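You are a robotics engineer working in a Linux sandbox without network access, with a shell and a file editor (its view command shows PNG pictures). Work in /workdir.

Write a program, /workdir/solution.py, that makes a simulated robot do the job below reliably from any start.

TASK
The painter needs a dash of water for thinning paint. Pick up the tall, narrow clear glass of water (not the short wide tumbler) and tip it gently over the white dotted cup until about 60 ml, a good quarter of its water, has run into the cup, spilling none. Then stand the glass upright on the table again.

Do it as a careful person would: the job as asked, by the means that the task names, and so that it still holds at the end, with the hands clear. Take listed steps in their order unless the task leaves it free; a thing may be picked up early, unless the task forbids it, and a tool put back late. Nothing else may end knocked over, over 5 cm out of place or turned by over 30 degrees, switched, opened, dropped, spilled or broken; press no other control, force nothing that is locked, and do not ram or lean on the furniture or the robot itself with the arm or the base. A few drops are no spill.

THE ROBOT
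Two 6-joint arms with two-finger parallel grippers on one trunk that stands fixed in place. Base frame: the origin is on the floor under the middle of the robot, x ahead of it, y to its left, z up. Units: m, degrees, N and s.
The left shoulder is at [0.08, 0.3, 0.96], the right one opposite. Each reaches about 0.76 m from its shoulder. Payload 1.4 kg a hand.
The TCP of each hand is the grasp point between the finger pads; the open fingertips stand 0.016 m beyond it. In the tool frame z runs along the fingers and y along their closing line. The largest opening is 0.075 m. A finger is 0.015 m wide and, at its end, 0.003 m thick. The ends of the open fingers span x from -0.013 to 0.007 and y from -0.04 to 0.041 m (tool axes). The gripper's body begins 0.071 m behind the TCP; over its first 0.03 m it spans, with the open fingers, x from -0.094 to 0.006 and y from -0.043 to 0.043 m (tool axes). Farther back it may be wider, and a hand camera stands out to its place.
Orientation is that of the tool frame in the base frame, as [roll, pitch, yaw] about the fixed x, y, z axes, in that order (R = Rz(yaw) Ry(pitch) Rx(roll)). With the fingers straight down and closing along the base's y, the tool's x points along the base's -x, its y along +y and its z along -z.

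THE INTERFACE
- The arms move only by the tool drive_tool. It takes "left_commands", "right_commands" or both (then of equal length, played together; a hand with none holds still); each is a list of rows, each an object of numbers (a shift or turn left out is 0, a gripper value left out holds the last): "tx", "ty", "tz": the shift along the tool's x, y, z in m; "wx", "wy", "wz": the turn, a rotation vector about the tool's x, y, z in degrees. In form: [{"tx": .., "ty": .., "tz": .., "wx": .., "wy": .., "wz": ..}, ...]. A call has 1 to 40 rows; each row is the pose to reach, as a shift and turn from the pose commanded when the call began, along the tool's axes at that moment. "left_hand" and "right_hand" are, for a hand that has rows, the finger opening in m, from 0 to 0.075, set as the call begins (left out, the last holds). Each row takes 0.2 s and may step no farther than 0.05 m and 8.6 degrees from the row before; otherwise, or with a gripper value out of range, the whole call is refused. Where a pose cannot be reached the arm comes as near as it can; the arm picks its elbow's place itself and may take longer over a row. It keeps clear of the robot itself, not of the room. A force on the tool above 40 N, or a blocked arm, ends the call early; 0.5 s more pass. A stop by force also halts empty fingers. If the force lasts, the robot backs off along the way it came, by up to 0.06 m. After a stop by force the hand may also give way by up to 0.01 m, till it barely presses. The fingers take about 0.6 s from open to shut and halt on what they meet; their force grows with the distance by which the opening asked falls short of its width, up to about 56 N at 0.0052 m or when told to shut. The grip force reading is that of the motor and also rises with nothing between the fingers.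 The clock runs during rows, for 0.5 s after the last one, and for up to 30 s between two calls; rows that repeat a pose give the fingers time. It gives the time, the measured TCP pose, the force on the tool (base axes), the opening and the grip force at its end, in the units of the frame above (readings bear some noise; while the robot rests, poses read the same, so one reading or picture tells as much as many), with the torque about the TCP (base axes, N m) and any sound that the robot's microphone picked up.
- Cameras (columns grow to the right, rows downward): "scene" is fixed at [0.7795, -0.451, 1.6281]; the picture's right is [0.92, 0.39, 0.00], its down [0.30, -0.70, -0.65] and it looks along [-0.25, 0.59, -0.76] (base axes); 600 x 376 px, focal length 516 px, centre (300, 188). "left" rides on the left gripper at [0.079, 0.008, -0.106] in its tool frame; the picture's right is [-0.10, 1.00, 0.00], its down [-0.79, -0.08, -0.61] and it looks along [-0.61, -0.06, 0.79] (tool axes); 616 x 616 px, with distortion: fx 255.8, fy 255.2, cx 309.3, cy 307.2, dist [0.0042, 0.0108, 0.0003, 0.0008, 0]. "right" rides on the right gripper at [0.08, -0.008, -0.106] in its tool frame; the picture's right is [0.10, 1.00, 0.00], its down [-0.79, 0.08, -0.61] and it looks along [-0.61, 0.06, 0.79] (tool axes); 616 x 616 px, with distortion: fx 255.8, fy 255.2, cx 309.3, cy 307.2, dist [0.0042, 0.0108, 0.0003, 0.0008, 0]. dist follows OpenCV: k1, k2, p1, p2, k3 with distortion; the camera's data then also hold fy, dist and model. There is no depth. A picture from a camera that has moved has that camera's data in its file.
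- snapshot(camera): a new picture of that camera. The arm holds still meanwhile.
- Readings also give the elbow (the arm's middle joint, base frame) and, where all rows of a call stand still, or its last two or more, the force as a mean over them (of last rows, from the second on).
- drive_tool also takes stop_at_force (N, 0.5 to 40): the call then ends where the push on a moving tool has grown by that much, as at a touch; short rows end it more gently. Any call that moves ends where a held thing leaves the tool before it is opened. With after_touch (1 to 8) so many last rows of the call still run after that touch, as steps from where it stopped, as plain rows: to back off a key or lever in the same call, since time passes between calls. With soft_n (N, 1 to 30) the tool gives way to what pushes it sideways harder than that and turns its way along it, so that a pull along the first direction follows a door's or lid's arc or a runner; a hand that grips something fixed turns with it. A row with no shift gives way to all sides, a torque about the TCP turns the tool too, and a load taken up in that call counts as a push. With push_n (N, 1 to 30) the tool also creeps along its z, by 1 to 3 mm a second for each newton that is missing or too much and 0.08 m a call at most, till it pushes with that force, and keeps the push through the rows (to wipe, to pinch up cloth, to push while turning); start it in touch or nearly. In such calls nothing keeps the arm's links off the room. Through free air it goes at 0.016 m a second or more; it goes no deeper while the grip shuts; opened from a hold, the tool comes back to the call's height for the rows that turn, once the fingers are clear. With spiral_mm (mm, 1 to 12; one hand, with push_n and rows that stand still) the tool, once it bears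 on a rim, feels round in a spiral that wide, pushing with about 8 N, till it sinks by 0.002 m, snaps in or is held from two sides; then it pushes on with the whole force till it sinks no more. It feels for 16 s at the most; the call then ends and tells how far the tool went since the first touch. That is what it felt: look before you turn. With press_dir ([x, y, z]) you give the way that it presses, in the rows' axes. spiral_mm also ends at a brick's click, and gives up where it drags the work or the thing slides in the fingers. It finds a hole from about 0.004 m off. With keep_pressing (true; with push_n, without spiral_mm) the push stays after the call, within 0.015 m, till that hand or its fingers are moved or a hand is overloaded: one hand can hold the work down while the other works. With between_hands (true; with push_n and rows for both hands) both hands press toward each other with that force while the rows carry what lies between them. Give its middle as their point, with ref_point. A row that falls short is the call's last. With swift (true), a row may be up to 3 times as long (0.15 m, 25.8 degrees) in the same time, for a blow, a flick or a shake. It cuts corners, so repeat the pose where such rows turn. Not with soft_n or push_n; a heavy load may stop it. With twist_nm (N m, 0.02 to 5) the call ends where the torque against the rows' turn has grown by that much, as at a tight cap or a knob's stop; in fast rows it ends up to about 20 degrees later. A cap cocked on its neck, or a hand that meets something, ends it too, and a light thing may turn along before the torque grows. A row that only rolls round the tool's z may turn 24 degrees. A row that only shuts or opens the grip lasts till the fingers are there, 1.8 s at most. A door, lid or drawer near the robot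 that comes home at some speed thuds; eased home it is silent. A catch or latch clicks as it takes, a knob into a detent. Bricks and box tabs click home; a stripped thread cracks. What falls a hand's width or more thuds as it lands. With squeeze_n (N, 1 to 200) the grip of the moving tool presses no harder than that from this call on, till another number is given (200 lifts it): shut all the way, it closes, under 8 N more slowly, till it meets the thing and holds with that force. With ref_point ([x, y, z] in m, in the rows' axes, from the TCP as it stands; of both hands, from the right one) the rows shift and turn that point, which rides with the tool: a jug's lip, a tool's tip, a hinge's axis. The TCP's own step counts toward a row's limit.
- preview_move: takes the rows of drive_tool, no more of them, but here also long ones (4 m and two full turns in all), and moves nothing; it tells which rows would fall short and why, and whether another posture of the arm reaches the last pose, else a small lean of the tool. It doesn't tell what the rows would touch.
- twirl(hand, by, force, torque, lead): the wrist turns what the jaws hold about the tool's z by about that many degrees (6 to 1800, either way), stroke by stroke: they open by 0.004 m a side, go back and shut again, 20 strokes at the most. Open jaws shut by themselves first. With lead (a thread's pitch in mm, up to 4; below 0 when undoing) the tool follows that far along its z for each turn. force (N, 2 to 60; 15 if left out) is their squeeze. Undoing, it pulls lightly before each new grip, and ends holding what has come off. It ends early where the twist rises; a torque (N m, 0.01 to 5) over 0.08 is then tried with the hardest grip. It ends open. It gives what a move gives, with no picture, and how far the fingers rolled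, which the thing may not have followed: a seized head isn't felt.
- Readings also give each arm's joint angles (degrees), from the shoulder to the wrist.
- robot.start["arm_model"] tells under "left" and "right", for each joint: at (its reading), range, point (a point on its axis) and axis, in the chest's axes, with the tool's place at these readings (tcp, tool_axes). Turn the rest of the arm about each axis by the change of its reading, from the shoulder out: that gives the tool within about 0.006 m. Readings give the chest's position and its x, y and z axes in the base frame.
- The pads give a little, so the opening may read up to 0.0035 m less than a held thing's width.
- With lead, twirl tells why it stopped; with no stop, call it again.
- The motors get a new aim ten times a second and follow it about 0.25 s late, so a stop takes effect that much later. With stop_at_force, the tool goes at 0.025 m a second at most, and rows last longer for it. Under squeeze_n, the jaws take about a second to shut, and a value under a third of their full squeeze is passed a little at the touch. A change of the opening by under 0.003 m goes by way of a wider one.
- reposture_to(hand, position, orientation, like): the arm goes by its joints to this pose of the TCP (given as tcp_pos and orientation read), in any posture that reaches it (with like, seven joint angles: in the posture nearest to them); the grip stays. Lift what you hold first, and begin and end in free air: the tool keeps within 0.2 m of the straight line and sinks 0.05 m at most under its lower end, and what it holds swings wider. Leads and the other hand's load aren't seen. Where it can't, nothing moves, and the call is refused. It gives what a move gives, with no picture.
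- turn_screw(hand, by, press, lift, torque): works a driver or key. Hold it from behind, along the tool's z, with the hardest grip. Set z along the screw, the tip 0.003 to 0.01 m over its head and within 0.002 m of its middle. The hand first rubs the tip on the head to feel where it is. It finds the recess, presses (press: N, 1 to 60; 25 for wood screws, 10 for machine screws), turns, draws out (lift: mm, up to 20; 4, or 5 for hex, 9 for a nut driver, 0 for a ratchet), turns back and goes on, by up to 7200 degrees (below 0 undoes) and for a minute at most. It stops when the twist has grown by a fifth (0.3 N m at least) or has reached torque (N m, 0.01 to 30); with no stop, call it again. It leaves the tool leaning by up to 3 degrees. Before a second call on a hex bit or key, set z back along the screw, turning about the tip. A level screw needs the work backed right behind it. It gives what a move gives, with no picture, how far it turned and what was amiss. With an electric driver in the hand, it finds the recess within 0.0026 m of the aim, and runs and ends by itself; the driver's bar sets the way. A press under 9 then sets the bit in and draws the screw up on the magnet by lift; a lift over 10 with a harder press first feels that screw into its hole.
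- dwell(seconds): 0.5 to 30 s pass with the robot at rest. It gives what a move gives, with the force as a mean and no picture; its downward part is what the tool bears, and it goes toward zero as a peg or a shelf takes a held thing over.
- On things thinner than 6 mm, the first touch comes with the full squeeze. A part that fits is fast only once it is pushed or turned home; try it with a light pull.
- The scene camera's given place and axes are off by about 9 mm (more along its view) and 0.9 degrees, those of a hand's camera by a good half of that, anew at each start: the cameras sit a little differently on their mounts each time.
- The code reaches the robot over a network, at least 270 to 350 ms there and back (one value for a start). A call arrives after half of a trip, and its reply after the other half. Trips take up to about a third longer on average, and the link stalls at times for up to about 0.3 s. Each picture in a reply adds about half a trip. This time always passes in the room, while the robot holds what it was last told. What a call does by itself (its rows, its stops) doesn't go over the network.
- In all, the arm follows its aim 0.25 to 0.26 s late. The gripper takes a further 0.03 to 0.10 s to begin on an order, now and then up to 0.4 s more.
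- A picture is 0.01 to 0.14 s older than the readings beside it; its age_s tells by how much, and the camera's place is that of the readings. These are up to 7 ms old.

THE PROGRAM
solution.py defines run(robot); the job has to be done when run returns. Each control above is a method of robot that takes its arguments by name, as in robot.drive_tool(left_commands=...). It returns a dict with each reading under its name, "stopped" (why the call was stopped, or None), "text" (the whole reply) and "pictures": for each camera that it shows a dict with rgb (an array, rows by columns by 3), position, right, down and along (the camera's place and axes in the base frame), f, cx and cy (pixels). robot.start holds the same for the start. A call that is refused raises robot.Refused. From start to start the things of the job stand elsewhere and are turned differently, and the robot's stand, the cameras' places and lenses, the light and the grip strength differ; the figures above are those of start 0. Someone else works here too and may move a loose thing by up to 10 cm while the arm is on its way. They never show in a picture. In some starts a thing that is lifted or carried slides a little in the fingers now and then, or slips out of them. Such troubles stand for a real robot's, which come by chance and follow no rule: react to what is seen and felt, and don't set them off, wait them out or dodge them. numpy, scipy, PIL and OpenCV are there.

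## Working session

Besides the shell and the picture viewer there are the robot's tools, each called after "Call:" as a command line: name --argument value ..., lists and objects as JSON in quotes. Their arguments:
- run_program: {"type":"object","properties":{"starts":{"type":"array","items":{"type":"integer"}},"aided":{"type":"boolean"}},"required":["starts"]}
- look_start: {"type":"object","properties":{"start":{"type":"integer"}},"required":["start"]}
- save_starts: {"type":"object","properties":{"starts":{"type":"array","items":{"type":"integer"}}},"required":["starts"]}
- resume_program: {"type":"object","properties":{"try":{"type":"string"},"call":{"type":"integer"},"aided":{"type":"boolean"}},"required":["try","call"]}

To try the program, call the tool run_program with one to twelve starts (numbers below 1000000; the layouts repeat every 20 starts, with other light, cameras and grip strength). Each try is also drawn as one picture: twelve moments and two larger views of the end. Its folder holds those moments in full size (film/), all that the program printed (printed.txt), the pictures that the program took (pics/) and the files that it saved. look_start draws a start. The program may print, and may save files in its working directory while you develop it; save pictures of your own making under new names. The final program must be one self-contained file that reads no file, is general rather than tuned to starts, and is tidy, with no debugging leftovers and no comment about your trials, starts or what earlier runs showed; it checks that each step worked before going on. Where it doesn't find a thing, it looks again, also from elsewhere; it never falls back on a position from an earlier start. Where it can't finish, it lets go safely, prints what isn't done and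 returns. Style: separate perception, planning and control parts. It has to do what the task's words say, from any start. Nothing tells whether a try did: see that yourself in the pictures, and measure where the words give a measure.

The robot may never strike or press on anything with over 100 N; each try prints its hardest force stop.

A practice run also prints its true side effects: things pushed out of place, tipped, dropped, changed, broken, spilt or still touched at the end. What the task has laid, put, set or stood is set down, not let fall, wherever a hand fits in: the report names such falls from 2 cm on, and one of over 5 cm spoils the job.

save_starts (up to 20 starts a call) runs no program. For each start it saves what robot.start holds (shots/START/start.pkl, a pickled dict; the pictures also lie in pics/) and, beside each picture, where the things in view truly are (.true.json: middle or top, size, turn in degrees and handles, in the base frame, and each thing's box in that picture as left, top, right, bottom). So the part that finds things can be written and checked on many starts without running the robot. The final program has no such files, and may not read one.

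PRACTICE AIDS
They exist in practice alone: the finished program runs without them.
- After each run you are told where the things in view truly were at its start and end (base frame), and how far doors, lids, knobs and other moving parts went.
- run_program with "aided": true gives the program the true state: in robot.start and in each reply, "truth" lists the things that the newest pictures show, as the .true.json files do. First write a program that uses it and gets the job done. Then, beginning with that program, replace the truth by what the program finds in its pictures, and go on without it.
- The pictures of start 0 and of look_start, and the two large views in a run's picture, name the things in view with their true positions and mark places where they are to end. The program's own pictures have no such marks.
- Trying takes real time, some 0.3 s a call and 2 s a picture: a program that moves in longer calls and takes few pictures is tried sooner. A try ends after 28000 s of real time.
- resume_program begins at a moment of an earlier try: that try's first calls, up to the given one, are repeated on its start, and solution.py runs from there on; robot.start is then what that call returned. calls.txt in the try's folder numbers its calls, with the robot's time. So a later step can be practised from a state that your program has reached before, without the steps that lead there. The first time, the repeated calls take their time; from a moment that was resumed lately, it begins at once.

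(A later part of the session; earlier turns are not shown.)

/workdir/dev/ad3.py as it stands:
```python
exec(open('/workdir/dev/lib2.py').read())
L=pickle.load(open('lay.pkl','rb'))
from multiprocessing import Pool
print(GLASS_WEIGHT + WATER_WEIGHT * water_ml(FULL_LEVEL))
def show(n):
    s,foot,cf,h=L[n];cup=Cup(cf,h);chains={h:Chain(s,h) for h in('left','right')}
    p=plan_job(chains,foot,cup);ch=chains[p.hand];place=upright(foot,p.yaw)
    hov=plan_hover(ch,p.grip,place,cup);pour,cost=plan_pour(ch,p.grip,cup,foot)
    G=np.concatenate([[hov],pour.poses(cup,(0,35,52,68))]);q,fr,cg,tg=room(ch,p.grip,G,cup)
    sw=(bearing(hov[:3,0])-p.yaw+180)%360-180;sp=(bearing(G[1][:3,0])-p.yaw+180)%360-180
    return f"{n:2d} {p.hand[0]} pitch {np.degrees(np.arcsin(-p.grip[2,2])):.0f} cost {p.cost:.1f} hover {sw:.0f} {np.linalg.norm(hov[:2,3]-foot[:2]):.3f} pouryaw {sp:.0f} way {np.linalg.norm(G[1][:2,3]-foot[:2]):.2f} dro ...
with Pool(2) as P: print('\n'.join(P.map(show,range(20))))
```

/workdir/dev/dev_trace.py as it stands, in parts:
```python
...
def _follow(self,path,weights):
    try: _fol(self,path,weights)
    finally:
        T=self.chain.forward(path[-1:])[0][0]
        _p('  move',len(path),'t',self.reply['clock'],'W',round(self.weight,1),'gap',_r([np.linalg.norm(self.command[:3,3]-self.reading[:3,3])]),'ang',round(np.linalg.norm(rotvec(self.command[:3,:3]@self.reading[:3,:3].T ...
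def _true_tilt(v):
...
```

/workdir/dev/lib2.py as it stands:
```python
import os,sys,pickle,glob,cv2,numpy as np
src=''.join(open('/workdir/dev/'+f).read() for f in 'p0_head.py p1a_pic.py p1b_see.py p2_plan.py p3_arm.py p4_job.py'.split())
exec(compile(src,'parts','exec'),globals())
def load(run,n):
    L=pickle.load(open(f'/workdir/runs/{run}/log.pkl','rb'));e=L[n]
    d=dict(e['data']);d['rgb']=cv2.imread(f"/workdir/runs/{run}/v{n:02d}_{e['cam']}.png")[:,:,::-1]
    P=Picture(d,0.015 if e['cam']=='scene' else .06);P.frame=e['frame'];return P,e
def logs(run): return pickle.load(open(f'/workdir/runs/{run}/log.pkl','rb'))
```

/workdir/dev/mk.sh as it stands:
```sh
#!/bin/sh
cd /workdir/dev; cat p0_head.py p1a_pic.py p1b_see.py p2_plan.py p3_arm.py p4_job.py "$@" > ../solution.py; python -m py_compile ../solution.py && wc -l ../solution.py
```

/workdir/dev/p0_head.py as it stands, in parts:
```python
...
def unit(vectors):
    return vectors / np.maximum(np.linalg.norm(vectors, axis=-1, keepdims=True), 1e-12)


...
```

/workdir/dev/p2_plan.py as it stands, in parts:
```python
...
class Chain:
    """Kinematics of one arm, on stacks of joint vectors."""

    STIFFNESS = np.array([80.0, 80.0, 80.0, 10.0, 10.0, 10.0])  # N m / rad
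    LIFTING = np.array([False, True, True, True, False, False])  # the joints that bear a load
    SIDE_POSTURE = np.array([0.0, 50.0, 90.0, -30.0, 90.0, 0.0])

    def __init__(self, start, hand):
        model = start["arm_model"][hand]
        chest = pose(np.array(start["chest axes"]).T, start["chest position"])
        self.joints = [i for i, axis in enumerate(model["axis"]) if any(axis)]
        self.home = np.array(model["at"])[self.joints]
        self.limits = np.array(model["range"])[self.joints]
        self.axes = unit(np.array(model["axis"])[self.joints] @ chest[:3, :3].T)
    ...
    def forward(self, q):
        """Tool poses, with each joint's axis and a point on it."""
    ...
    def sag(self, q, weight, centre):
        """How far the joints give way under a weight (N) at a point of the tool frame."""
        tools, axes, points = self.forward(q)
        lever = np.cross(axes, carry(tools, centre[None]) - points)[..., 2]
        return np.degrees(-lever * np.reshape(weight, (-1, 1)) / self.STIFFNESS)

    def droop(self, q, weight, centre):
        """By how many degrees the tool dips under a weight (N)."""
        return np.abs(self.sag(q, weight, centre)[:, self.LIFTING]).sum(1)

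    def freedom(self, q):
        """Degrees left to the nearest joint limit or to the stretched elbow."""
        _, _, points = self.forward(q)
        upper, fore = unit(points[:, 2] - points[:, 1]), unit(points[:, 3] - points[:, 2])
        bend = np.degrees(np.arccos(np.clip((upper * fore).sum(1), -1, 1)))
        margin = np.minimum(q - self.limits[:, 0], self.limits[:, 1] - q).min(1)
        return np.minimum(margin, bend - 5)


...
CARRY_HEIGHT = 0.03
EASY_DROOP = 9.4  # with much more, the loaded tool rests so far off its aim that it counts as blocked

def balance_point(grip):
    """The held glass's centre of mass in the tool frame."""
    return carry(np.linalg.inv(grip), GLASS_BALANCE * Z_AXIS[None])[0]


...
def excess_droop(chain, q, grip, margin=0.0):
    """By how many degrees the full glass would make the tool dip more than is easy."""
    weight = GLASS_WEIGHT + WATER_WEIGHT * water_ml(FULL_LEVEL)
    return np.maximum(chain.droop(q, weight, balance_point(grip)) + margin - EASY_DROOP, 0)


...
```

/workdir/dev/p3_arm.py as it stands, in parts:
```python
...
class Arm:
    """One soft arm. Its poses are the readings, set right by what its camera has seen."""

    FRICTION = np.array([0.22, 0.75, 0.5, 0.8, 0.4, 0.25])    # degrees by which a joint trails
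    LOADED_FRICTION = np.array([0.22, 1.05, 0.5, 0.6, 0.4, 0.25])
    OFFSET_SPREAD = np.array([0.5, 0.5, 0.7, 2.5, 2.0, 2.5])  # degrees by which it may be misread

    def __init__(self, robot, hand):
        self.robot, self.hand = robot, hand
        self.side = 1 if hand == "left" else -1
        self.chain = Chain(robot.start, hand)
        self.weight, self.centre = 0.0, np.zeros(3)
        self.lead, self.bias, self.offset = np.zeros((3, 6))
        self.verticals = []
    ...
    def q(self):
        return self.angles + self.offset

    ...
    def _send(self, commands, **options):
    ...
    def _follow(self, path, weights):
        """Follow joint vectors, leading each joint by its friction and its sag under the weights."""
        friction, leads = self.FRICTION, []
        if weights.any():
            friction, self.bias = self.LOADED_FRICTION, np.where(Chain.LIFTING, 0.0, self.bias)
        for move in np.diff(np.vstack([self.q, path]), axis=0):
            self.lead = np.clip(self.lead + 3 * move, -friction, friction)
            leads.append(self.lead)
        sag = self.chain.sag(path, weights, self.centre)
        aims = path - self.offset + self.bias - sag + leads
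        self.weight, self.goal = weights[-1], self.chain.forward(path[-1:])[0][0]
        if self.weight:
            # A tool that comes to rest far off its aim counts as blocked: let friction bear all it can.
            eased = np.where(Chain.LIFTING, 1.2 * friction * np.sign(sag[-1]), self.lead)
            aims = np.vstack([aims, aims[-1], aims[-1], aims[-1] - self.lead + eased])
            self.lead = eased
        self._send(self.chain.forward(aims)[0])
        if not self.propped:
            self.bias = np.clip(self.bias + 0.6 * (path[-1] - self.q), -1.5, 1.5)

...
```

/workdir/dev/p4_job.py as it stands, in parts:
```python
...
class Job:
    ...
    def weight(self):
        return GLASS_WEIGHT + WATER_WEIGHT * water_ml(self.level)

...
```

Call:
run_program --starts '[1016,1018,1000,1001,1006]' --aided true

```text
start 1016: the program ran to its end; ended at 183 s after 58 calls; force stops 0; side effects: none; picture: runs/036_start1016/film.png
truly, at the start (base frame, m): tall glass middle [0.655, -0.025, 0.835], turned 23.0 degrees; dotted coffee cup middle [0.555, 0.129, 0.798], turned -150.0 degrees; painting table top [0.87, 0.2, 0.76], turned -90.0 degrees; eraser middle [0.75, -0.27, 0.766], turned -164.0 degrees; daisy sketch card middle [0.74, -0.185, 0.762], its own corners [[0.691, -0.144, 0.76], [0.684, -0.217, 0.76], [0.789, -0.226, 0.76], [0.795, -0.153, 0.76]], 100% lying open; plum paint marker middle [0.794, 0.263, 0.767], turned -125.0 degrees; white paint marker middle [0.808, 0.249, 0.768], turned -155.0 degrees; plum marker cap middle [0.813, 0.307, 0.769], turned -126.0 degrees; blank watercolour card middle [0.75, 0.535, 0.761], its own corners [[0.695, 0.568, 0.76], [0.7, 0.495, 0.76], [0.805, 0.502, 0.76], [0.8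, 0.576, 0.76]], 100% lying open; white marker cap middle [0.825, 0.294, 0.769], turned -155.0 degrees
truly, at the end (base frame, m): tall glass middle [0.651, -0.022, 0.835], turned 24.0 degrees; dotted coffee cup middle [0.555, 0.129, 0.798], turned -150.0 degrees; painting table top [0.87, 0.2, 0.76], turned -90.0 degrees; daisy sketch card middle [0.74, -0.185, 0.762], its own corners [[0.691, -0.144, 0.76], [0.684, -0.217, 0.76], [0.789, -0.226, 0.76], [0.795, -0.153, 0.76]], 100% lying open; eraser middle [0.75, -0.27, 0.766], turned -164.0 degrees; paper test strip middle [0.812, 0.019, 0.761], its own corners [[0.799, 0.098, 0.76], [0.804, -0.06, 0.76], [0.826, -0.059, 0.76], [0.82, 0.098, 0.76]], 100% lying open; gold marker cap middle [0.902, -0.096, 0.768], turned -124.0 degrees; pink paint marker middle [0.856, 0.111, 0.766], turned -110.0 degrees; orange paint marker middle [0.898, 0.006, 0.767], turned -123.0 degrees; pink marker cap middle [0.828, 0.161, 0.768], turned 147.0 degrees; yellow paint marker middle [0.893, 0.056, 0.767], turned -123.0 degrees; drawing pencil middle [0.84, -0.33, 0.764], turned -78.0 degrees; gold metallic marker middle [0.928, -0.056, 0.767], turned -124.0 degrees
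Trouble: the right arm was stopped: stopped in row 12 (right hand): the held thing left the tool; the commanded pose is now the measured one.
About 54 ml have left the glass.

start 1018: the program ran to its end; ended at 134 s after 35 calls; force stops 0; side effects: none; picture: runs/036_start1018/film.png
truly, at the start (base frame, m): tall glass middle [0.747, 0.027, 0.835], turned -158.0 degrees; dotted coffee cup middle [0.596, 0.25, 0.798], turned -66.0 degrees; painting table top [0.87, 0.25, 0.76], turned -90.0 degrees; title card middle [0.725, -0.325, 0.762], its own corners [[0.685, -0.263, 0.76], [0.689, -0.39, 0.76], [0.765, -0.387, 0.76], [0.761, -0.26, 0.76]], 100% lying open; eraser middle [0.75, -0.22, 0.766], turned -164.0 degrees; daisy sketch card middle [0.74, -0.135, 0.762], its own corners [[0.691, -0.094, 0.76], [0.684, -0.167, 0.76], [0.789, -0.176, 0.76], [0.795, -0.103, 0.76]], 100% lying open; ink pad middle [0.76, -0.475, 0.768], turned -90.0 degrees; plum paint marker middle [0.794, 0.313, 0.767], turned -125.0 degrees; white paint marker middle [0.808, 0.299, 0.768], turned -155.0 degrees; white marker cap middle [0.825, 0.344, 0.769], turned -155.0 degrees; stained backing sheet middle [0.826, 0.28, 0.76], its own corners [[0.716, 0.385, 0.76], [0.694, 0.205, 0.761], [0.937, 0.175, 0.761], [0.959, 0.356, 0.76]], 100% lying open
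truly, at the end (base frame, m): tall glass middle [0.744, 0.026, 0.835], turned -155.0 degrees; dotted coffee cup middle [0.596, 0.25, 0.798], turned -66.0 degrees; paper test strip middle [0.812, 0.069, 0.761], its own corners [[0.799, 0.148, 0.76], [0.804, -0.01, 0.76], [0.826, -0.009, 0.76], [0.82, 0.148, 0.76]], 100% lying open; pink marker cap middle [0.828, 0.211, 0.768], turned 147.0 degrees; daisy sketch card middle [0.74, -0.135, 0.762], its own corners [[0.691, -0.094, 0.76], [0.684, -0.167, 0.76], [0.789, -0.176, 0.76], [0.795, -0.103, 0.76]], 100% lying open; pink paint marker middle [0.856, 0.161, 0.766], turned -110.0 degrees; yellow paint marker middle [0.893, 0.106, 0.767], turned -123.0 degrees; white paint marker middle [0.808, 0.299, 0.768], turned -155.0 degrees; plum paint marker middle [0.794, 0.313, 0.767], turned -125.0 degrees; orange paint marker middle [0.898, 0.056, 0.767], turned -123.0 degrees; stained backing sheet middle [0.826, 0.28, 0.76], its own corners [[0.716, 0.385, 0.76], [0.694, 0.205, 0.761], [0.937, 0.175, 0.761], [0.959, 0.356, 0.76]], 100% lying open; red paint marker middle [0.925, 0.125, 0.767], turned -126.0 degrees; orange marker cap middle [0.924, 0.097, 0.767], turned -123.0 degrees; gold marker cap middle [0.902, -0.046, 0.768], turned -124.0 degrees; yellow marker cap middle [0.92, 0.146, 0.767], turned -123.0 degrees; flower painting middle [0.868, 0.284, 0.762], its own corners [[0.789, 0.342, 0.761], [0.789, 0.226, 0.761], [0.948, 0.226, 0.763], [0.947, 0.342, 0.766]], 100% lying open
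About 63 ml have left the glass.

start 1000: the program ran to its end; ended at 119 s after 35 calls; force stops 0; side effects: none; picture: runs/036_start1000/film.png
truly, at the start (base frame, m): tall glass middle [0.728, -0.018, 0.835], turned -131.0 degrees; dotted coffee cup middle [0.614, 0.138, 0.798], turned -88.0 degrees; painting table top [0.87, 0.2, 0.76], turned -90.0 degrees; title card middle [0.725, -0.375, 0.762], its own corners [[0.685, -0.313, 0.76], [0.689, -0.44, 0.76], [0.765, -0.437, 0.76], [0.761, -0.31, 0.76]], 100% lying open; eraser middle [0.75, -0.27, 0.766], turned -164.0 degrees; daisy sketch card middle [0.74, -0.185, 0.762], its own corners [[0.691, -0.144, 0.76], [0.684, -0.217, 0.76], [0.789, -0.226, 0.76], [0.795, -0.153, 0.76]], 100% lying open; plum paint marker middle [0.794, 0.263, 0.767], turned -125.0 degrees; ink pad middle [0.76, -0.525, 0.768], turned -90.0 degrees; white paint marker middle [0.808, 0.249, 0.768], turned -155.0 degrees; blank watercolour card middle [0.75, 0.535, 0.761], its own corners [[0.695, 0.568, 0.76], [0.7, 0.495, 0.76], [0.805, 0.502, 0.76], [0.8, 0.576, 0.76]], 100% lying open
truly, at the end (base frame, m): tall glass middle [0.687, 0.021, 0.835], turned -128.0 degrees; dotted coffee cup middle [0.614, 0.138, 0.798], turned -88.0 degrees; painting table top [0.87, 0.2, 0.76], turned -90.0 degrees; daisy sketch card middle [0.74, -0.185, 0.762], its own corners [[0.691, -0.144, 0.76], [0.684, -0.217, 0.76], [0.789, -0.226, 0.76], [0.795, -0.153, 0.76]], 100% lying open; paper test strip middle [0.812, 0.019, 0.761], its own corners [[0.799, 0.098, 0.76], [0.804, -0.06, 0.76], [0.826, -0.059, 0.76], [0.82, 0.098, 0.76]], 100% lying open; eraser middle [0.75, -0.27, 0.766], turned -164.0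 degrees; pink marker cap middle [0.828, 0.161, 0.768], turned 147.0 degrees; orange paint marker middle [0.898, 0.006, 0.767], turned -123.0 degrees; yellow paint marker middle [0.893, 0.056, 0.767], turned -123.0 degrees; gold marker cap middle [0.902, -0.096, 0.768], turned -124.0 degrees; title card middle [0.725, -0.375, 0.762], its own corners [[0.685, -0.313, 0.76], [0.689, -0.44, 0.76], [0.765, -0.437, 0.76], [0.761, -0.31, 0.76]], 100% lying open; gold metallic marker middle [0.928, -0.056, 0.767], turned -124.0 degrees; white paint marker middle [0.808, 0.249, 0.768], turned -155.0 degrees; orange marker cap middle [0.924, 0.047, 0.767], turned -123.0 degrees; red paint marker middle [0.925, 0.075, 0.767], turned -126.0 degrees; plum paint marker middle [0.794, 0.263, 0.767], turned -125.0 degrees
About 70 ml have left the glass.

start 1001: the program ran to its end; ended at 117 s after 35 calls; force stops 0; side effects: none; picture: runs/036_start1001/film.png
truly, at the start (base frame, m): tall glass middle [0.594, 0.041, 0.835], turned -87.0 degrees; dotted coffee cup middle [0.602, 0.161, 0.798], turned 79.0 degrees; title card middle [0.675, -0.325, 0.762], its own corners [[0.635, -0.263, 0.76], [0.639, -0.39, 0.76], [0.715, -0.387, 0.76], [0.711, -0.26, 0.76]], 100% lying open; eraser middle [0.7, -0.22, 0.766], turned -164.0 degrees; daisy sketch card middle [0.69, -0.135, 0.762], its own corners [[0.641, -0.094, 0.76], [0.634, -0.167, 0.76], [0.739, -0.176, 0.76], [0.745, -0.103, 0.76]], 100% lying open; plum paint marker middle [0.744, 0.313, 0.767], turned -125.0 degrees; ink pad middle [0.71, -0.475, 0.768], turned -90.0 degrees; white paint marker middle [0.758, 0.299, 0.768], turned -155.0 degrees; plum marker cap middle [0.763, 0.357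, 0.769], turned -126.0 degrees; stained backing sheet middle [0.776, 0.28, 0.76], its own corners [[0.666, 0.385, 0.76], [0.644, 0.205, 0.761], [0.887, 0.175, 0.761], [0.909, 0.356, 0.76]], 100% lying open; pink marker cap middle [0.778, 0.211, 0.768], turned 147.0 degrees; drawing pencil middle [0.79, -0.28, 0.764], turned -78.0 degrees; blank watercolour card middle [0.7, 0.585, 0.761], its own corners [[0.645, 0.618, 0.76], [0.65, 0.545, 0.76], [0.755, 0.552, 0.76], [0.75, 0.626, 0.76]], 100% lying open; flower painting middle [0.818, 0.284, 0.762], its own corners [[0.739, 0.342, 0.761], [0.739, 0.226, 0.761], [0.898, 0.226, 0.763], [0.897, 0.342, 0.766]], 100% lying open; pink paint marker middle [0.806, 0.161, 0.766], turned -110.0 degrees; paper test strip middle [0.762, 0.069, 0.761], its own corners [[0.749, 0.148, 0.76], [0.754, -0.01, 0.76], [0.776, -0.009, 0.76], [0.77, 0.148, 0.76]], 100% lying open
truly, at the end (base frame, m): tall glass middle [0.595, 0.041, 0.835], turned -86.0 degrees; dotted coffee cup middle [0.602, 0.161, 0.798], turned 79.0 degrees; daisy sketch card middle [0.69, -0.135, 0.762], its own corners [[0.641, -0.094, 0.76], [0.634, -0.167, 0.76], [0.739, -0.176, 0.76], [0.745, -0.103, 0.76]], 100% lying open; paper test strip middle [0.762, 0.069, 0.761], its own corners [[0.749, 0.148, 0.76], [0.754, -0.01, 0.76], [0.776, -0.009, 0.76], [0.77, 0.148, 0.76]], 100% lying open; pink paint marker middle [0.806, 0.161, 0.766], turned -110.0 degrees; eraser middle [0.7, -0.22, 0.766], turned -164.0 degrees; plum paint marker middle [0.744, 0.313, 0.767], turned -125.0 degrees; yellow paint marker middle [0.843, 0.106, 0.767], turned -123.0 degrees; orange paint marker middle [0.848, 0.056, 0.767], turned -123.0 degrees; stained backing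 sheet middle [0.776, 0.28, 0.76], its own corners [[0.666, 0.385, 0.76], [0.644, 0.205, 0.761], [0.887, 0.175, 0.761], [0.909, 0.356, 0.76]], 100% lying open; gold marker cap middle [0.852, -0.046, 0.768], turned -124.0 degrees; title card middle [0.675, -0.325, 0.762], its own corners [[0.635, -0.263, 0.76], [0.639, -0.39, 0.76], [0.715, -0.387, 0.76], [0.711, -0.26, 0.76]], 100% lying open
About 64 ml have left the glass.

start 1006: the program ran to its end; ended at 116 s after 35 calls; force stops 0; side effects: none; picture: runs/036_start1006/film.png
truly, at the start (base frame, m): tall glass middle [0.649, 0.079, 0.835], turned -121.0 degrees; dotted coffee cup middle [0.629, 0.2, 0.798], turned 86.0 degrees; painting table top [0.87, 0.25, 0.76], turned -90.0 degrees; title card middle [0.725, -0.325, 0.762], its own corners [[0.685, -0.263, 0.76], [0.689, -0.39, 0.76], [0.765, -0.387, 0.76], [0.761, -0.26, 0.76]], 100% lying open; eraser middle [0.75, -0.22, 0.766], turned -164.0 degrees; daisy sketch card middle [0.74, -0.135, 0.762], its own corners [[0.691, -0.094, 0.76], [0.684, -0.167, 0.76], [0.789, -0.176, 0.76], [0.795, -0.103, 0.76]], 100% lying open; plum paint marker middle [0.794, 0.313, 0.767], turned -125.0 degrees; white paint marker middle [0.808, 0.299, 0.768], turned -155.0 degrees; plum marker cap middle [0.813, 0.357, 0.769], turned -126.0 degrees; white marker cap middle [0.825, 0.344, 0.769], turned -155.0 degrees; stained backing sheet middle [0.826, 0.28, 0.76], its own corners [[0.716, 0.385, 0.76], [0.694, 0.205, 0.761], [0.937, 0.175, 0.761], [0.959, 0.356, 0.76]], 100% lying open
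truly, at the end (base frame, m): tall glass middle [0.649, 0.08, 0.835], turned -121.0 degrees; dotted coffee cup middle [0.629, 0.2, 0.798], turned 86.0 degrees; painting table top [0.87, 0.25, 0.76], turned -90.0 degrees; daisy sketch card middle [0.74, -0.135, 0.762], its own corners [[0.691, -0.094, 0.76], [0.684, -0.167, 0.76], [0.789, -0.176, 0.76], [0.795, -0.103, 0.76]], 100% lying open; paper test strip middle [0.812, 0.069, 0.761], its own corners [[0.799, 0.148, 0.76], [0.804, -0.01, 0.76], [0.826, -0.009, 0.76], [0.82, 0.148, 0.76]], 100% lying open; pink marker cap middle [0.828, 0.211, 0.768], turned 147.0 degrees; pink paint marker middle [0.856, 0.161, 0.766], turned -110.0 degrees; eraser middle [0.75, -0.22, 0.766], turned -164.0 degrees; plum paint marker middle [0.794, 0.313, 0.767], turned -125.0 degrees; white paint marker middle [0.808, 0.299, 0.768], turned -155.0 degrees; yellow paint marker middle [0.893, 0.106, 0.767], turned -123.0 degrees; orange paint marker middle [0.898, 0.056, 0.767], turned -123.0 degrees; stained backing sheet middle [0.826, 0.28, 0.76], its own corners [[0.716, 0.385, 0.76], [0.694, 0.205, 0.761], [0.937, 0.175, 0.761], [0.959, 0.356, 0.76]], 100% lying open; gold marker cap middle [0.902, -0.046, 0.768], turned -124.0 degrees; red paint marker middle [0.925, 0.125, 0.767], turned -126.0 degrees
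About 60 ml have left the glass.
```

```bash
cd /workdir/runs; for s in 1016 1000; do echo == $s; sed -n '/pick_up/,$p' 036_start$s/trace.txt | cut -c1-190; done
```

```text
== 1016
pick_up
  pic 7 right off 0,2,4,48,2,-10 tall 655,-25,835 0 dott 555,129,798 0
    fit_glass 0.53 s0.53 d 0,0,1 lean [0.1 0.1] tilt 0.2 foot 637,-25,762
    water_level 0.49 96.9
  move 13 t 52.9 W 5.0 gap 0 ang 0.0 sag 10.4 err 17,10,60 dq -29,-41,20,-88,-138,-59 w 0.0 stopped in row 12 (right hand): the held thing left the tool; the commanded pose is now the measur
PRINT Trouble: the right arm was stopped: stopped in row 12 (right hand): the held thing left the tool; the commanded pose is now the measured one.
put_down
let_go
  move 3 t 55.4 W 0.0 gap 13 ang 0.9 sag 0.0 err 0,-1,-4 dq -1,3,0,1,0,0 w 0.0   
  move 9 t 60.1 W 0.0 gap 8 ang 1.5 sag 0.0 err 0,0,1 dq 0,0,-2,3,1,-2 w 0.0746   
back_away
  move 6 t 62.2 W 0.0 gap 10 ang 0.8 sag 0.0 err -1,0,-1 dq 0,-1,4,-5,-3,-1 w 0.0746   
  pic 8 scene  tall 652,-25,835 0 dott 555,129,798 0
    find_glass 0.57 657,-29,760
survey
  pic 9 scene  tall 652,-25,835 0 dott 555,129,798 0
    find_glass 0.57 657,-29,760
    find_cup 0.68 563,112,760 h93
approach
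    plan_job 0.68 right h0.082 yaw 24 cost 2.3
  move 18 t 79.6 W 0.0 gap 6 ang 0.5 sag 0.0 err 0,1,-2 dq 0,3,1,-4,-4,3 w 0.0746   
  pic 10 scene  tall 652,-25,835 0 dott 555,129,798 0
    find_glass 0.57 657,-29,760
    find_cup 0.68 563,112,760 h94
  pic 11 right off 0,2,4,48,2,-10 tall 652,-25,835 0 dott 555,129,798 0
    mount_error 0.83 0,0,-1
    fit_glass 0.50 s0.51 d -22,12,1 lean [-0.6  0.1] tilt 0.6 foot 632,-27,761
  move 7 t 89.9 W 0.0 gap 7 ang 0.6 sag 0.0 err 0,-1,1 dq 0,-1,1,-1,4,-2 w 0.0746   
  pic 12 right off 0,2,4,49,-1,-12 tall 652,-25,835 0 dott 555,129,798 0
    fit_glass 0.50 s0.50 d 1,2,-1 lean [0.3 0. ] tilt 0.3 foot 630,-24,759
  move 4 t 95.0 W 0.0 gap 6 ang 1.0 sag 0.0 err 0,-1,-1 dq -1,-1,0,6,2,-2 w 0.0746   
  pic 13 right off 0,2,4,48,-1,-11 tall 652,-25,835 0 dott 555,129,798 0
    fit_glass 0.51 s0.51 d 1,1,1 lean [0.  0.1] tilt 0.1 foot 631,-23,761
  move 5 t 100.3 W 0.0 gap 7 ang 1.0 sag 0.0 err 0,-2,1 dq -2,-2,3,-1,-1,-1 w 0.0746   
  pic 14 right off 0,2,4,49,0,-10 tall 652,-25,835 0 dott 555,129,798 0
    fit_glass 0.54 s0.54 d 1,-1,1 lean [-0.1 -0.2] tilt 0.2 foot 632,-24,761
pick_up
  pic 15 right off 0,2,4,48,2,-10 tall 652,-25,835 0 dott 555,129,798 0
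    fit_glass 0.56 s0.56 d 1,0,1 lean [-0.1  0.2] tilt 0.2 foot 632,-24,762
    water_level 0.49 96.5
  move 14 t 113.2 W 5.0 gap 45 ang 7.7 sag 9.1 err -4,0,-7 dq 2,2,7,-1,1,1 w 0.0608   
  pic 16 right off 0,2,4,48,2,-10 tall 648,-25,849 0 dott 555,129,798 0
    fit_glass 0.51 s0.51 d 1,0,-4 lean [-0.9 -0.4] tilt 0.1 foot 629,-23,779
    water_level 0.60 96.4
take_aim
  pic 17 scene  tall 648,-25,848 0 dott 555,129,798 0
    find_cup 0.67 563,112,760 h94
carry_to
  move 13 t 122.0 W 5.0 gap 44 ang 7.7 sag 8.7 err -4,-1,-9 dq 0,4,6,4,-1,-2 w 0.0608   
  pic 18 right off 0,2,4,48,2,-10 tall 621,-1,852 2 dott 555,129,798 0
    fit_glass 0.55 s0.55 d 0,0,0 lean [-0.6 -0. ] tilt 0.9 foot 603,-2,782
    water_level 0.59 95.7
  pic 19 scene  tall 621,-1,852 2 dott 555,129,798 0
    find_cup 0.68 564,112,760 h94
tilt_to 35.0
  move 12 t 133.4 W 5.0 gap 45 ang 7.7 sag 9.0 err -2,0,-7 dq 2,6,0,4,4,1 w 0.0609  TILT want 35.0 est 35.1 true 34 
  pic 20 right off 0,2,4,48,2,-10 tall 622,3,867 34 dott 555,129,798 0
    fit_glass 0.53 s0.54 d 0,0,-2 lean [-0.5 -0. ] tilt 35.0 foot 625,-32,812
    fit_cup 0.73 d 8,7,0
tilt_to 52.0
  move 7 t 139.1 W 5.0 gap 45 ang 7.6 sag 8.7 err -3,-1,-8 dq 1,3,3,7,1,2 w 0.0609  TILT want 52.0 est 52.0 true 50 
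  pic 21 right off 0,2,4,48,2,-10 tall 622,26,873 50 dott 555,129,798 0
    fit_glass 0.50 s0.52 d 2,0,-4 lean [-4.2  0. ] tilt 50.4 foot 635,-19,832
    fit_cup 0.51 d 0,-4,2
tip
POUR 121 -65 0.056 q [37, 48, 77, -2, 98, -53]
  move 27 t 148.6 W 4.4 gap 38 ang 6.5 sag 7.6 err -2,-3,-8 dq -2,4,3,6,-5,1 w 0.0609  TILT want 52.0 est 40.9 true 40 
tilt_to 0.0
  move 14 t 152.9 W 4.4 gap 35 ang 6.3 sag 7.5 err -3,-2,-7 dq 0,3,3,7,0,-2 w 0.0609   
  pic 22 right off 0,2,4,48,2,-10 tall 630,1,856 2 dott 555,129,798 0
    fit_glass 0.55 s0.55 d 0,0,0 lean [-0.8 -0.2] tilt 0.8 foot 612,0,785
    water_level 0.32 75.3
put_down
lower
tilt_to 0.0
carry_to
  move 11 t 160.8 W 4.4 gap 38 ang 6.6 sag 8.1 err -2,-1,-7 dq 1,3,3,3,2,0 w 0.0609   
  pic 23 right off 0,2,4,48,2,-10 tall 648,-27,854 2 dott 555,129,798 0
    fit_glass 0.51 s0.51 d 0,0,0 lean [-0.1 -0.1] tilt 0.9 foot 628,-25,784
    water_level 0.54 76.7
  move 14 t 169.5 W 0.0 gap 16 ang 1.5 sag 0.0 err 0,1,2 dq 0,-1,2,-6,-3,-1 w 0.0609   
  pic 24 right off 0,2,4,48,2,-10 tall 651,-22,835 0 dott 555,129,798 0
    fit_glass 0.49 s0.49 d 0,0,0 lean [0.3 0.1] tilt 0.3 foot 633,-22,762
    water_level 0.44 77.2
let_go
  move 9 t 178.7 W 0.0 gap 8 ang 1.0 sag 0.0 err -1,1,-1 dq 2,1,2,-4,3,0 w 0.0749   
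  pic 25 right off 0,2,4,48,2,-10 tall 651,-22,835 0 dott 555,129,798 0
    fit_glass 0.53 s0.53 d -1,2,0 lean [-1.3  0.6] tilt 1.4 foot 633,-21,762
back_away
  move 6 t 182.9 W 0.0 gap 7 ang 0.6 sag 0.0 err -2,-1,-1 dq 1,-1,2,3,1,-1 w 0.0749   
PRINT About 54 ml have left the glass.
== 1000
pick_up
  pic 6 right off 0,0,-1,-8,7,-27 tall 728,-18,835 0 dott 614,138,798 0
    fit_glass 0.55 s0.55 d 1,0,1 lean [-0.2 -0.1] tilt 0.3 foot 734,-18,764
    water_level 0.55 96.7
  move 16 t 50.9 W 5.0 gap 49 ang 8.2 sag 8.9 err -5,0,-12 dq 1,2,14,-2,0,2 w 0.0608   
  pic 7 right off 0,0,-1,-8,7,-27 tall 673,-38,850 1 dott 614,138,798 0
    fit_glass 0.52 s0.52 d 1,0,-3 lean [-1.2  0.1] tilt 1.0 foot 681,-38,780
    water_level 0.43 95.9
take_aim
  pic 8 scene  tall 673,-38,850 1 dott 614,138,798 0
    find_cup 0.56 608,141,760 h154
carry_to
  move 5 t 60.9 W 5.0 gap 49 ang 7.9 sag 9.9 err -3,0,-4 dq 1,-2,10,-2,0,-1 w 0.0608   
  pic 9 right off 0,0,-1,-8,7,-27 tall 674,13,859 1 dott 614,138,798 0
    fit_glass 0.54 s0.54 d 0,0,0 lean [-0. -0.] tilt 0.5 foot 681,13,790
    water_level 0.64 96.7
  pic 10 scene  tall 674,13,858 1 dott 614,138,798 0
    find_cup 0.55 607,141,760 h245
tilt_to 35.0
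  move 12 t 71.7 W 5.0 gap 48 ang 7.6 sag 9.5 err -1,-3,-5 dq -2,0,6,1,0,0 w 0.0608  TILT want 35.0 est 35.1 true 35 
  pic 11 right off 0,0,-1,-8,7,-27 tall 676,17,870 35 dott 614,138,798 0
    fit_glass 0.53 s0.54 d -1,0,-2 lean [-1.6 -0. ] tilt 34.6 foot 697,-21,816
    fit_cup 0.64 d 5,3,1
tilt_to 52.0
  move 7 t 79.1 W 5.0 gap 44 ang 6.9 sag 8.8 err -2,0,-6 dq 1,0,6,2,0,2 w 0.0608  TILT want 52.0 est 52.0 true 52 
  pic 12 right off 0,0,-1,-8,7,-27 tall 674,43,881 52 dott 614,138,798 0
    fit_glass 0.51 s0.51 d 0,0,0 lean [-0.1 -0. ] tilt 51.9 foot 699,-10,843
    fit_cup 0.51 d -3,-1,1
tip
POUR 113 -75 0.056 q [38, 74, 32, 12, 113, -46]
  move 27 t 90.0 W 4.4 gap 41 ang 6.6 sag 8.0 err -1,-2,-9 dq 0,5,1,6,1,-1 w 0.0608  TILT want 52.0 est 41.6 true 41 
tilt_to 0.0
  move 14 t 94.3 W 4.4 gap 44 ang 7.0 sag 8.6 err -3,-2,-8 dq -1,1,8,0,-2,0 w 0.0609   
  pic 13 right off 0,0,-1,-8,7,-27 tall 679,18,853 6 dott 614,138,798 0
    fit_glass 0.49 s0.54 d 2,0,-4 lean [-6.7  0.2] tilt 5.9 foot 692,20,786
    water_level 0.44 72.1
put_down
lower
tilt_to 0.0
carry_to
  move 6 t 99.6 W 4.4 gap 43 ang 7.0 sag 8.0 err -7,-2,-9 dq 1,-7,25,-3,2,1 w 0.0609   
  pic 14 right off 0,0,-1,-8,7,-27 tall 657,6,852 2 dott 614,138,798 0
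    fit_glass 0.58 s0.58 d 0,0,0 lean [-0.  0.] tilt 1.4 foot 661,5,785
    water_level 0.20 None
  move 15 t 107.6 W 0.0 gap 17 ang 1.9 sag 0.0 err 1,-1,2 dq -1,-7,18,-20,-2,-2 w 0.0609   
  pic 15 right off 0,0,-1,-8,7,-27 tall 687,21,835 0 dott 614,138,798 0
    fit_glass 0.54 s0.54 d 0,0,-1 lean [0.1 0. ] tilt 0.9 foot 694,19,764
    water_level 0.38 70.7
let_go
  move 9 t 114.5 W 0.0 gap 9 ang 1.0 sag 0.0 err -1,1,-2 dq 1,2,2,-4,-2,-1 w 0.0749   
  pic 16 right off 0,0,-1,-8,7,-27 tall 687,21,835 0 dott 614,138,798 0
    fit_glass 0.48 s0.49 d -2,-1,0 lean [1.7 0.2] tilt 1.7 foot 691,16,764
back_away
  move 6 t 118.8 W 0.0 gap 5 ang 0.4 sag 0.0 err -1,-2,-3 dq -1,1,-1,8,1,0 w 0.0749   
PRINT About 70 ml have left the glass.
```

```bash
cd /workdir/runs; for s in 1018 1001 1006; do echo == $s; sed -n '/pick_up/,$p' 036_start$s/trace.txt | grep -E "move|POUR|water_level|tip|lower" | cut -c1-170; done
```

```text
== 1018
    water_level 0.60 96.0
  move 18 t 52.0 W 5.0 gap 42 ang 7.5 sag 8.4 err -3,1,-10 dq 1,5,4,5,0,0 w 0.0621   
    water_level 0.45 97.3
  move 10 t 64.4 W 5.0 gap 34 ang 6.7 sag 8.3 err -2,3,-7 dq -2,5,3,1,-1,-3 w 0.0619   
    water_level 0.56 97.2
  move 12 t 76.7 W 5.0 gap 40 ang 7.6 sag 9.1 err -2,0,-4 dq 0,2,4,-1,-2,1 w 0.0619  TILT want 35.0 est 35.1 true 35 
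  move 6 t 85.2 W 5.0 gap 42 ang 7.7 sag 8.9 err -2,0,-8 dq 0,6,4,-1,0,1 w 0.0619  TILT want 52.0 est 52.1 true 52 
tip
POUR 75 -65 0.056 q [11, 26, 117, -24, 93, 54]
  move 27 t 98.3 W 4.5 gap 36 ang 6.7 sag 8.0 err -2,1,-7 dq 1,4,3,1,3,-2 w 0.0619  TILT want 52.0 est 40.7 true 41 
  move 14 t 102.6 W 4.5 gap 31 ang 6.1 sag 7.4 err -3,1,-8 dq 1,4,5,4,0,1 w 0.0619   
    water_level 0.50 74.7
lower
  move 11 t 110.9 W 4.5 gap 33 ang 6.0 sag 7.5 err -2,1,-7 dq 1,2,6,2,2,2 w 0.0619   
    water_level 0.50 74.2
  move 21 t 119.4 W 0.0 gap 14 ang 1.1 sag 0.0 err 0,0,1 dq -1,-2,4,-6,-3,0 w 0.0611   
    water_level 0.61 74.1
  move 9 t 129.1 W 0.0 gap 10 ang 1.1 sag 0.0 err -1,-1,-2 dq 1,2,1,-3,-1,-1 w 0.075   
  move 6 t 134.3 W 0.0 gap 10 ang 0.9 sag 0.0 err -1,1,-1 dq -1,-1,-1,6,-2,-1 w 0.075   
== 1001
    water_level 0.68 96.0
  move 9 t 48.6 W 5.0 gap 35 ang 6.7 sag 8.8 err 0,2,-2 dq -2,1,-1,4,-1,-1 w 0.0606   
    water_level 0.67 96.0
  move 3 t 58.2 W 5.0 gap 32 ang 6.8 sag 8.0 err -4,-1,-4 dq 4,0,3,7,2,3 w 0.0606   
    water_level 0.66 96.6
  move 12 t 68.8 W 5.0 gap 41 ang 7.7 sag 9.1 err -2,2,-4 dq -1,1,4,2,1,2 w 0.0606  TILT want 35.0 est 34.9 true 35 
  move 6 t 76.0 W 5.0 gap 42 ang 7.7 sag 9.2 err -2,2,-6 dq -1,2,5,0,1,0 w 0.0606  TILT want 52.0 est 51.9 true 52 
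tip
POUR 75 -75 0.056 q [21, 31, 114, -29, 90, 56]
  move 27 t 87.4 W 4.4 gap 38 ang 6.8 sag 8.1 err -2,1,-8 dq 0,5,4,1,-2,-3 w 0.0606  TILT want 52.0 est 41.0 true 41 
  move 14 t 91.7 W 4.4 gap 29 ang 5.7 sag 7.1 err -3,0,-6 dq 1,4,2,5,0,1 w 0.0606   
    water_level 0.70 72.8
lower
  move 3 t 98.4 W 4.4 gap 33 ang 6.0 sag 7.7 err -2,1,-6 dq 1,4,1,5,1,1 w 0.0606   
    water_level 0.68 72.8
  move 12 t 104.2 W 0.0 gap 14 ang 1.2 sag 0.0 err 0,-1,1 dq 0,-1,1,-3,-2,-2 w 0.0606   
    water_level 0.70 72.7
  move 9 t 112.1 W 0.0 gap 6 ang 1.3 sag 0.0 err -1,0,0 dq 2,0,1,1,3,0 w 0.0746   
  move 6 t 116.3 W 0.0 gap 8 ang 0.8 sag 0.0 err 0,1,0 dq -1,-1,2,-3,-3,-3 w 0.0746   
== 1006
    water_level 0.65 96.6
  move 9 t 49.6 W 5.0 gap 37 ang 6.9 sag 8.5 err -2,1,-5 dq 0,1,4,5,0,1 w 0.061   
    water_level 0.62 97.1
  move 5 t 59.3 W 5.0 gap 36 ang 6.8 sag 8.2 err -2,2,-6 dq -1,2,4,5,-3,3 w 0.061   
    water_level 0.62 97.3
  move 12 t 69.8 W 5.0 gap 45 ang 8.4 sag 9.2 err -3,1,-7 dq 1,4,1,9,4,4 w 0.061  TILT want 35.0 est 34.9 true 35 
  move 6 t 76.8 W 5.0 gap 43 ang 7.8 sag 9.3 err -2,2,-6 dq -2,2,4,2,-1,-1 w 0.061  TILT want 52.0 est 51.8 true 52 
tip
POUR 80 -75 0.056 q [16, 34, 109, -27, 89, 56]
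  move 27 t 88.2 W 4.5 gap 39 ang 7.0 sag 8.3 err -2,0,-9 dq 2,7,1,1,4,-3 w 0.0608  TILT want 52.0 est 40.4 true 40 
  move 14 t 92.4 W 4.5 gap 33 ang 6.3 sag 7.3 err -3,1,-9 dq 1,7,-1,10,1,2 w 0.0608   
    water_level 0.66 75.3
lower
  move 4 t 97.5 W 4.5 gap 34 ang 6.3 sag 7.5 err -2,3,-7 dq -1,3,6,1,1,0 w 0.0608   
    water_level 0.59 75.2
  move 12 t 104.8 W 0.0 gap 13 ang 1.1 sag 0.0 err 0,0,0 dq 1,0,1,-3,3,2 w 0.0608   
    water_level 0.66 74.9
  move 9 t 111.7 W 0.0 gap 8 ang 1.1 sag 0.0 err 0,1,-1 dq 0,1,5,-10,0,-3 w 0.0748   
  move 6 t 115.7 W 0.0 gap 11 ang 0.9 sag 0.0 err -1,0,-2 dq 1,1,2,1,0,1 w 0.0748   
```

```bash
cd /workdir/dev; python - <<'EOF'
p=open('p2_plan.py').read()
p=p.replace('''    LIFTING = np.array([False, True, True, True, False, False])  # the joints that bear a load
''','')
a=p.index('    def droop(');b=p.index('    def freedom(')
p=p[:a]+'''    def droop(self, q, weight, centre):
        """The rotation vector by which the tool dips under such a weight."""
        return np.einsum("nj,njk->nk", self.sag(q, weight, centre), self.forward(q)[1])

    def yielding(self, q, centre):
        """For each joint, the way (1 or -1) in which it lets a loaded tool dip, or else 0."""
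        share = self.forward(q[None])[1][0] @ unit(self.droop(q[None], 1.0, centre)[0])
        return np.sign(share) * (np.abs(share) > 0.3)

'''+p[b:]
p=p.replace('''    return np.maximum(chain.droop(q, weight, balance_point(grip)) + margin - EASY_DROOP, 0)''','''    droop = np.linalg.norm(chain.droop(q, weight, balance_point(grip)), axis=1)
    return np.maximum(droop + margin - EASY_DROOP, 0)''')
open('p2_plan.py','w').write(p)
p=open('p3_arm.py').read()
a=p.index('        friction, leads = self.FRICTION, []');b=p.index('        self._send(self.chain.forward(aims)[0])')
p=p[:a]+'''        friction, leads = self.FRICTION, []
        if weights.any():
            yielding = self.chain.yielding(path[-1], self.centre)
            friction, self.bias = self.LOADED_FRICTION, np.where(yielding, 0.0, self.bias)
        for move in np.diff(np.vstack([self.q, path]), axis=0):
            self.lead = np.clip(self.lead + 3 * move, -friction, friction)
            leads.append(self.lead)
        if weights[-1]:
            # A tool that rests far off its aim counts as blocked. Coming to rest from a little
            # above, it is nearest to it: friction then bears all that it can of the weight.
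            leads += [np.where(yielding, share * friction * yielding, self.lead) for share in self.EASING]
            path = np.vstack([path, [path[-1]] * len(self.EASING)])
            weights = np.r_[weights, [weights[-1]] * len(self.EASING)]
        aims = path - self.offset + self.bias - self.chain.sag(path, weights, self.centre) + leads
        self.lead, self.weight, self.goal = leads[-1], weights[-1], self.chain.forward(path[-1:])[0][0]
'''+p[b:]
p=p.replace('''    OFFSET_SPREAD =''','''    EASING = (-1.0, -1.4, -1.4, -1.4, 0.0, 1.2)               # last leads under a load, in those
    OFFSET_SPREAD =''')
open('p3_arm.py','w').write(p)
t=open('dev_trace.py').read()
t=t.replace("round(self.chain.droop(self.q[None],self.weight,self.centre)[0],1)","round(np.linalg.norm(self.chain.droop(self.q[None],self.weight,self.centre)[0]),1)")
open('dev_trace.py','w').write(t)
t=open('ad3.py').read()
t=t.replace("ch.droop(q,5.0,balance_point(p.grip)).round(1)","np.linalg.norm(ch.droop(q,5.04,balance_point(p.grip)),axis=1).round(1)")
open('ad3.py','w').write(t)
EOF
./mk.sh; OMP_NUM_THREADS=1 timeout 500 python ad3.py
```

```text
1250 ../solution.py
5.036562529323787
 0 r pitch 20 cost 4.6 hover 30 0.025 pouryaw 30 way 0.06 droop [9.2 9.3 9.6 9.2 8.6] q5 [56. 60.] spin -65 rise 0.056 free 23 cupgap [96. 50. 41. 30. 25.]
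 1 r pitch 20 cost 4.8 hover 0 0.000 pouryaw -22 way 0.07 droop [8.8 9.9 9.5 8.8 8.1] q5 [55. 77.] spin -75 rise 0.056 free 29 cupgap [38. 33. 31. 26. 23.]
 2 l pitch 20 cost 3.2 hover 20 0.000 pouryaw 46 way 0.17 droop [9.  8.  9.4 9.3 8.8] q5 [114. 128.] spin -75 rise 0.056 free 42 cupgap [189.  50.  41.  29.  24.]
 3 l pitch 20 cost 3.1 hover 30 0.000 pouryaw 42 way 0.19 droop [8.9 8.  8.8 8.4 7.7] q5 [125. 128.] spin -65 rise 0.056 free 50 cupgap [190.  50.  41.  30.  25.]
 4 l pitch 20 cost 2.7 hover 20 0.000 pouryaw 39 way 0.11 droop [9.1 8.3 9.  8.6 7.9] q5 [114. 125.] spin -65 rise 0.056 free 53 cupgap [120.  26.  28.  24.  21.]
 5 l pitch 20 cost 2.6 hover 0 0.000 pouryaw 10 way 0.01 droop [8.8 8.3 9.  8.6 7.9] q5 [115. 126.] spin -65 rise 0.056 free 52 cupgap [53. 50. 41. 30. 25.]
 6 l pitch 20 cost 5.0 hover 0 0.000 pouryaw 6 way 0.07 droop [9.3 8.5 9.1 8.7 8. ] q5 [114. 124.] spin -65 rise 0.056 free 54 cupgap [40. 50. 41. 30. 25.]
 7 l pitch 20 cost 2.7 hover 20 0.000 pouryaw 37 way 0.10 droop [9.1 8.2 9.  8.5 7.8] q5 [114. 126.] spin -65 rise 0.056 free 52 cupgap [125.  50.  41.  30.  25.]
 8 l pitch 20 cost 3.3 hover 20 0.025 pouryaw 33 way 0.15 droop [9.  7.4 9.2 9.5 9.3] q5 [125. 141.] spin -65 rise 0.056 free 37 cupgap [97. 50. 41. 30. 25.]
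 9 l pitch 20 cost 2.9 hover 20 0.000 pouryaw 37 way 0.13 droop [9.3 8.1 9.5 9.3 8.8] q5 [114. 127.] spin -75 rise 0.056 free 43 cupgap [132.  50.  41.  29.  24.]
10 l pitch 20 cost 3.0 hover 30 0.025 pouryaw 31 way 0.12 droop [9.1 8.7 9.3 8.8 8.2] q5 [124. 123.] spin -65 rise 0.056 free 32 cupgap [107.  50.  41.  30.  25.]
11 l pitch 20 cost 2.9 hover 0 0.000 pouryaw 9 way 0.06 droop [9.1 8.3 9.  8.6 7.9] q5 [114. 126.] spin -65 rise 0.056 free 52 cupgap [63. 50. 41. 30. 25.]
12 l pitch 20 cost 2.6 hover 20 0.000 pouryaw 30 way 0.08 droop [9.2 8.2 9.  8.6 7.9] q5 [114. 126.] spin -65 rise 0.056 free 52 cupgap [75. 50. 41. 30. 25.]
13 l pitch 20 cost 2.7 hover 20 0.000 pouryaw 19 way 0.07 droop [8.9 8.6 9.2 8.8 8.1] q5 [125. 124.] spin -65 rise 0.056 free 49 cupgap [81. 50. 41. 30. 25.]
14 r pitch 20 cost 2.4 hover 30 0.000 pouryaw 30 way 0.05 droop [9.  8.9 9.4 8.9 8.3] q5 [55. 58.] spin -65 rise 0.056 free 42 cupgap [79. 50. 41. 30. 25.]
15 r pitch 20 cost 2.7 hover 20 0.000 pouryaw 18 way 0.07 droop [9.  9.4 8.5 7.6 6.6] q5 [66. 75.] spin -65 rise 0.056 free 54 cupgap [108.  50.  41.  30.  25.]
16 r pitch 20 cost 2.4 hover 30 0.000 pouryaw 31 way 0.05 droop [8.9 9.  9.4 9.  8.4] q5 [55. 58.] spin -65 rise 0.056 free 51 cupgap [91. 50. 41. 30. 25.]
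17 r pitch 20 cost 2.8 hover 0 0.000 pouryaw 34 way 0.03 droop [8.8 9.3 8.4 7.5 6.6] q5 [115.  75.] spin -65 rise 0.056 free 52 cupgap [69. 50. 41. 30. 25.]
18 l pitch 15 cost 4.7 hover 40 0.050 pouryaw 16 way 0.22 droop [8.7 9.1 9.2 8.4 7.5] q5 [137. 110.] spin -75 rise 0.056 free 26 cupgap [127.  54.  41.  29.  23.]
19 l pitch 20 cost 3.1 hover 30 0.000 pouryaw 39 way 0.17 droop [8.9 8.  8.9 8.5 7.7] q5 [125. 128.] spin -65 rise 0.056 free 50 cupgap [171.  50.  41.  30.  25.]
```

```bash
cd /workdir/dev; sed -i 's/^EASY_DROOP = 9.4/EASY_DROOP = 9.5/' p2_plan.py; ./mk.sh dev_trace.py; cat > gaps.sh <<'EOF'
#!/bin/sh
# usage: gaps.sh runs/NNN_*
for d in "$@"; do echo "== $d"; grep -E "^  move" $d/trace.txt | awk '$6+0>0 {printf "%s/%s(%s) ", $10,$12,$14} END {print ""}'; grep -E "PRINT" $d/trace.txt | cut -c1-150; done
EOF
chmod +x gaps.sh; ./gaps.sh ../runs/036_*
```

```text
1319 ../solution.py
== ../runs/036_start1000
8.2/8.9(-5,0,-12) 7.9/9.9(-3,0,-4) 7.6/9.5(-1,-3,-5) 6.9/8.8(-2,0,-6) 6.6/8.0(-1,-2,-9) 7.0/8.6(-3,-2,-8) 7.0/8.0(-7,-2,-9) 
PRINT About 70 ml have left the glass.
== ../runs/036_start1001
6.7/8.8(0,2,-2) 6.8/8.0(-4,-1,-4) 7.7/9.1(-2,2,-4) 7.7/9.2(-2,2,-6) 6.8/8.1(-2,1,-8) 5.7/7.1(-3,0,-6) 6.0/7.7(-2,1,-6) 
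PRINT About 64 ml have left the glass.
== ../runs/036_start1006
6.9/8.5(-2,1,-5) 6.8/8.2(-2,2,-6) 8.4/9.2(-3,1,-7) 7.8/9.3(-2,2,-6) 7.0/8.3(-2,0,-9) 6.3/7.3(-3,1,-9) 6.3/7.5(-2,3,-7) 
PRINT About 60 ml have left the glass.
== ../runs/036_start1016
0.0/10.4(17,10,60) 7.7/9.1(-4,0,-7) 7.7/8.7(-4,-1,-9) 7.7/9.0(-2,0,-7) 7.6/8.7(-3,-1,-8) 6.5/7.6(-2,-3,-8) 6.3/7.5(-3,-2,-7) 6.6/8.1(-2,-1,-7) 
PRINT Trouble: the right arm was stopped: stopped in row 12 (right hand): the held thing left the tool; the commanded pose is now the measured one.
PRINT About 54 ml have left the glass.
== ../runs/036_start1018
7.5/8.4(-3,1,-10) 6.7/8.3(-2,3,-7) 7.6/9.1(-2,0,-4) 7.7/8.9(-2,0,-8) 6.7/8.0(-2,1,-7) 6.1/7.4(-3,1,-8) 6.0/7.5(-2,1,-7) 
PRINT About 63 ml have left the glass.
```

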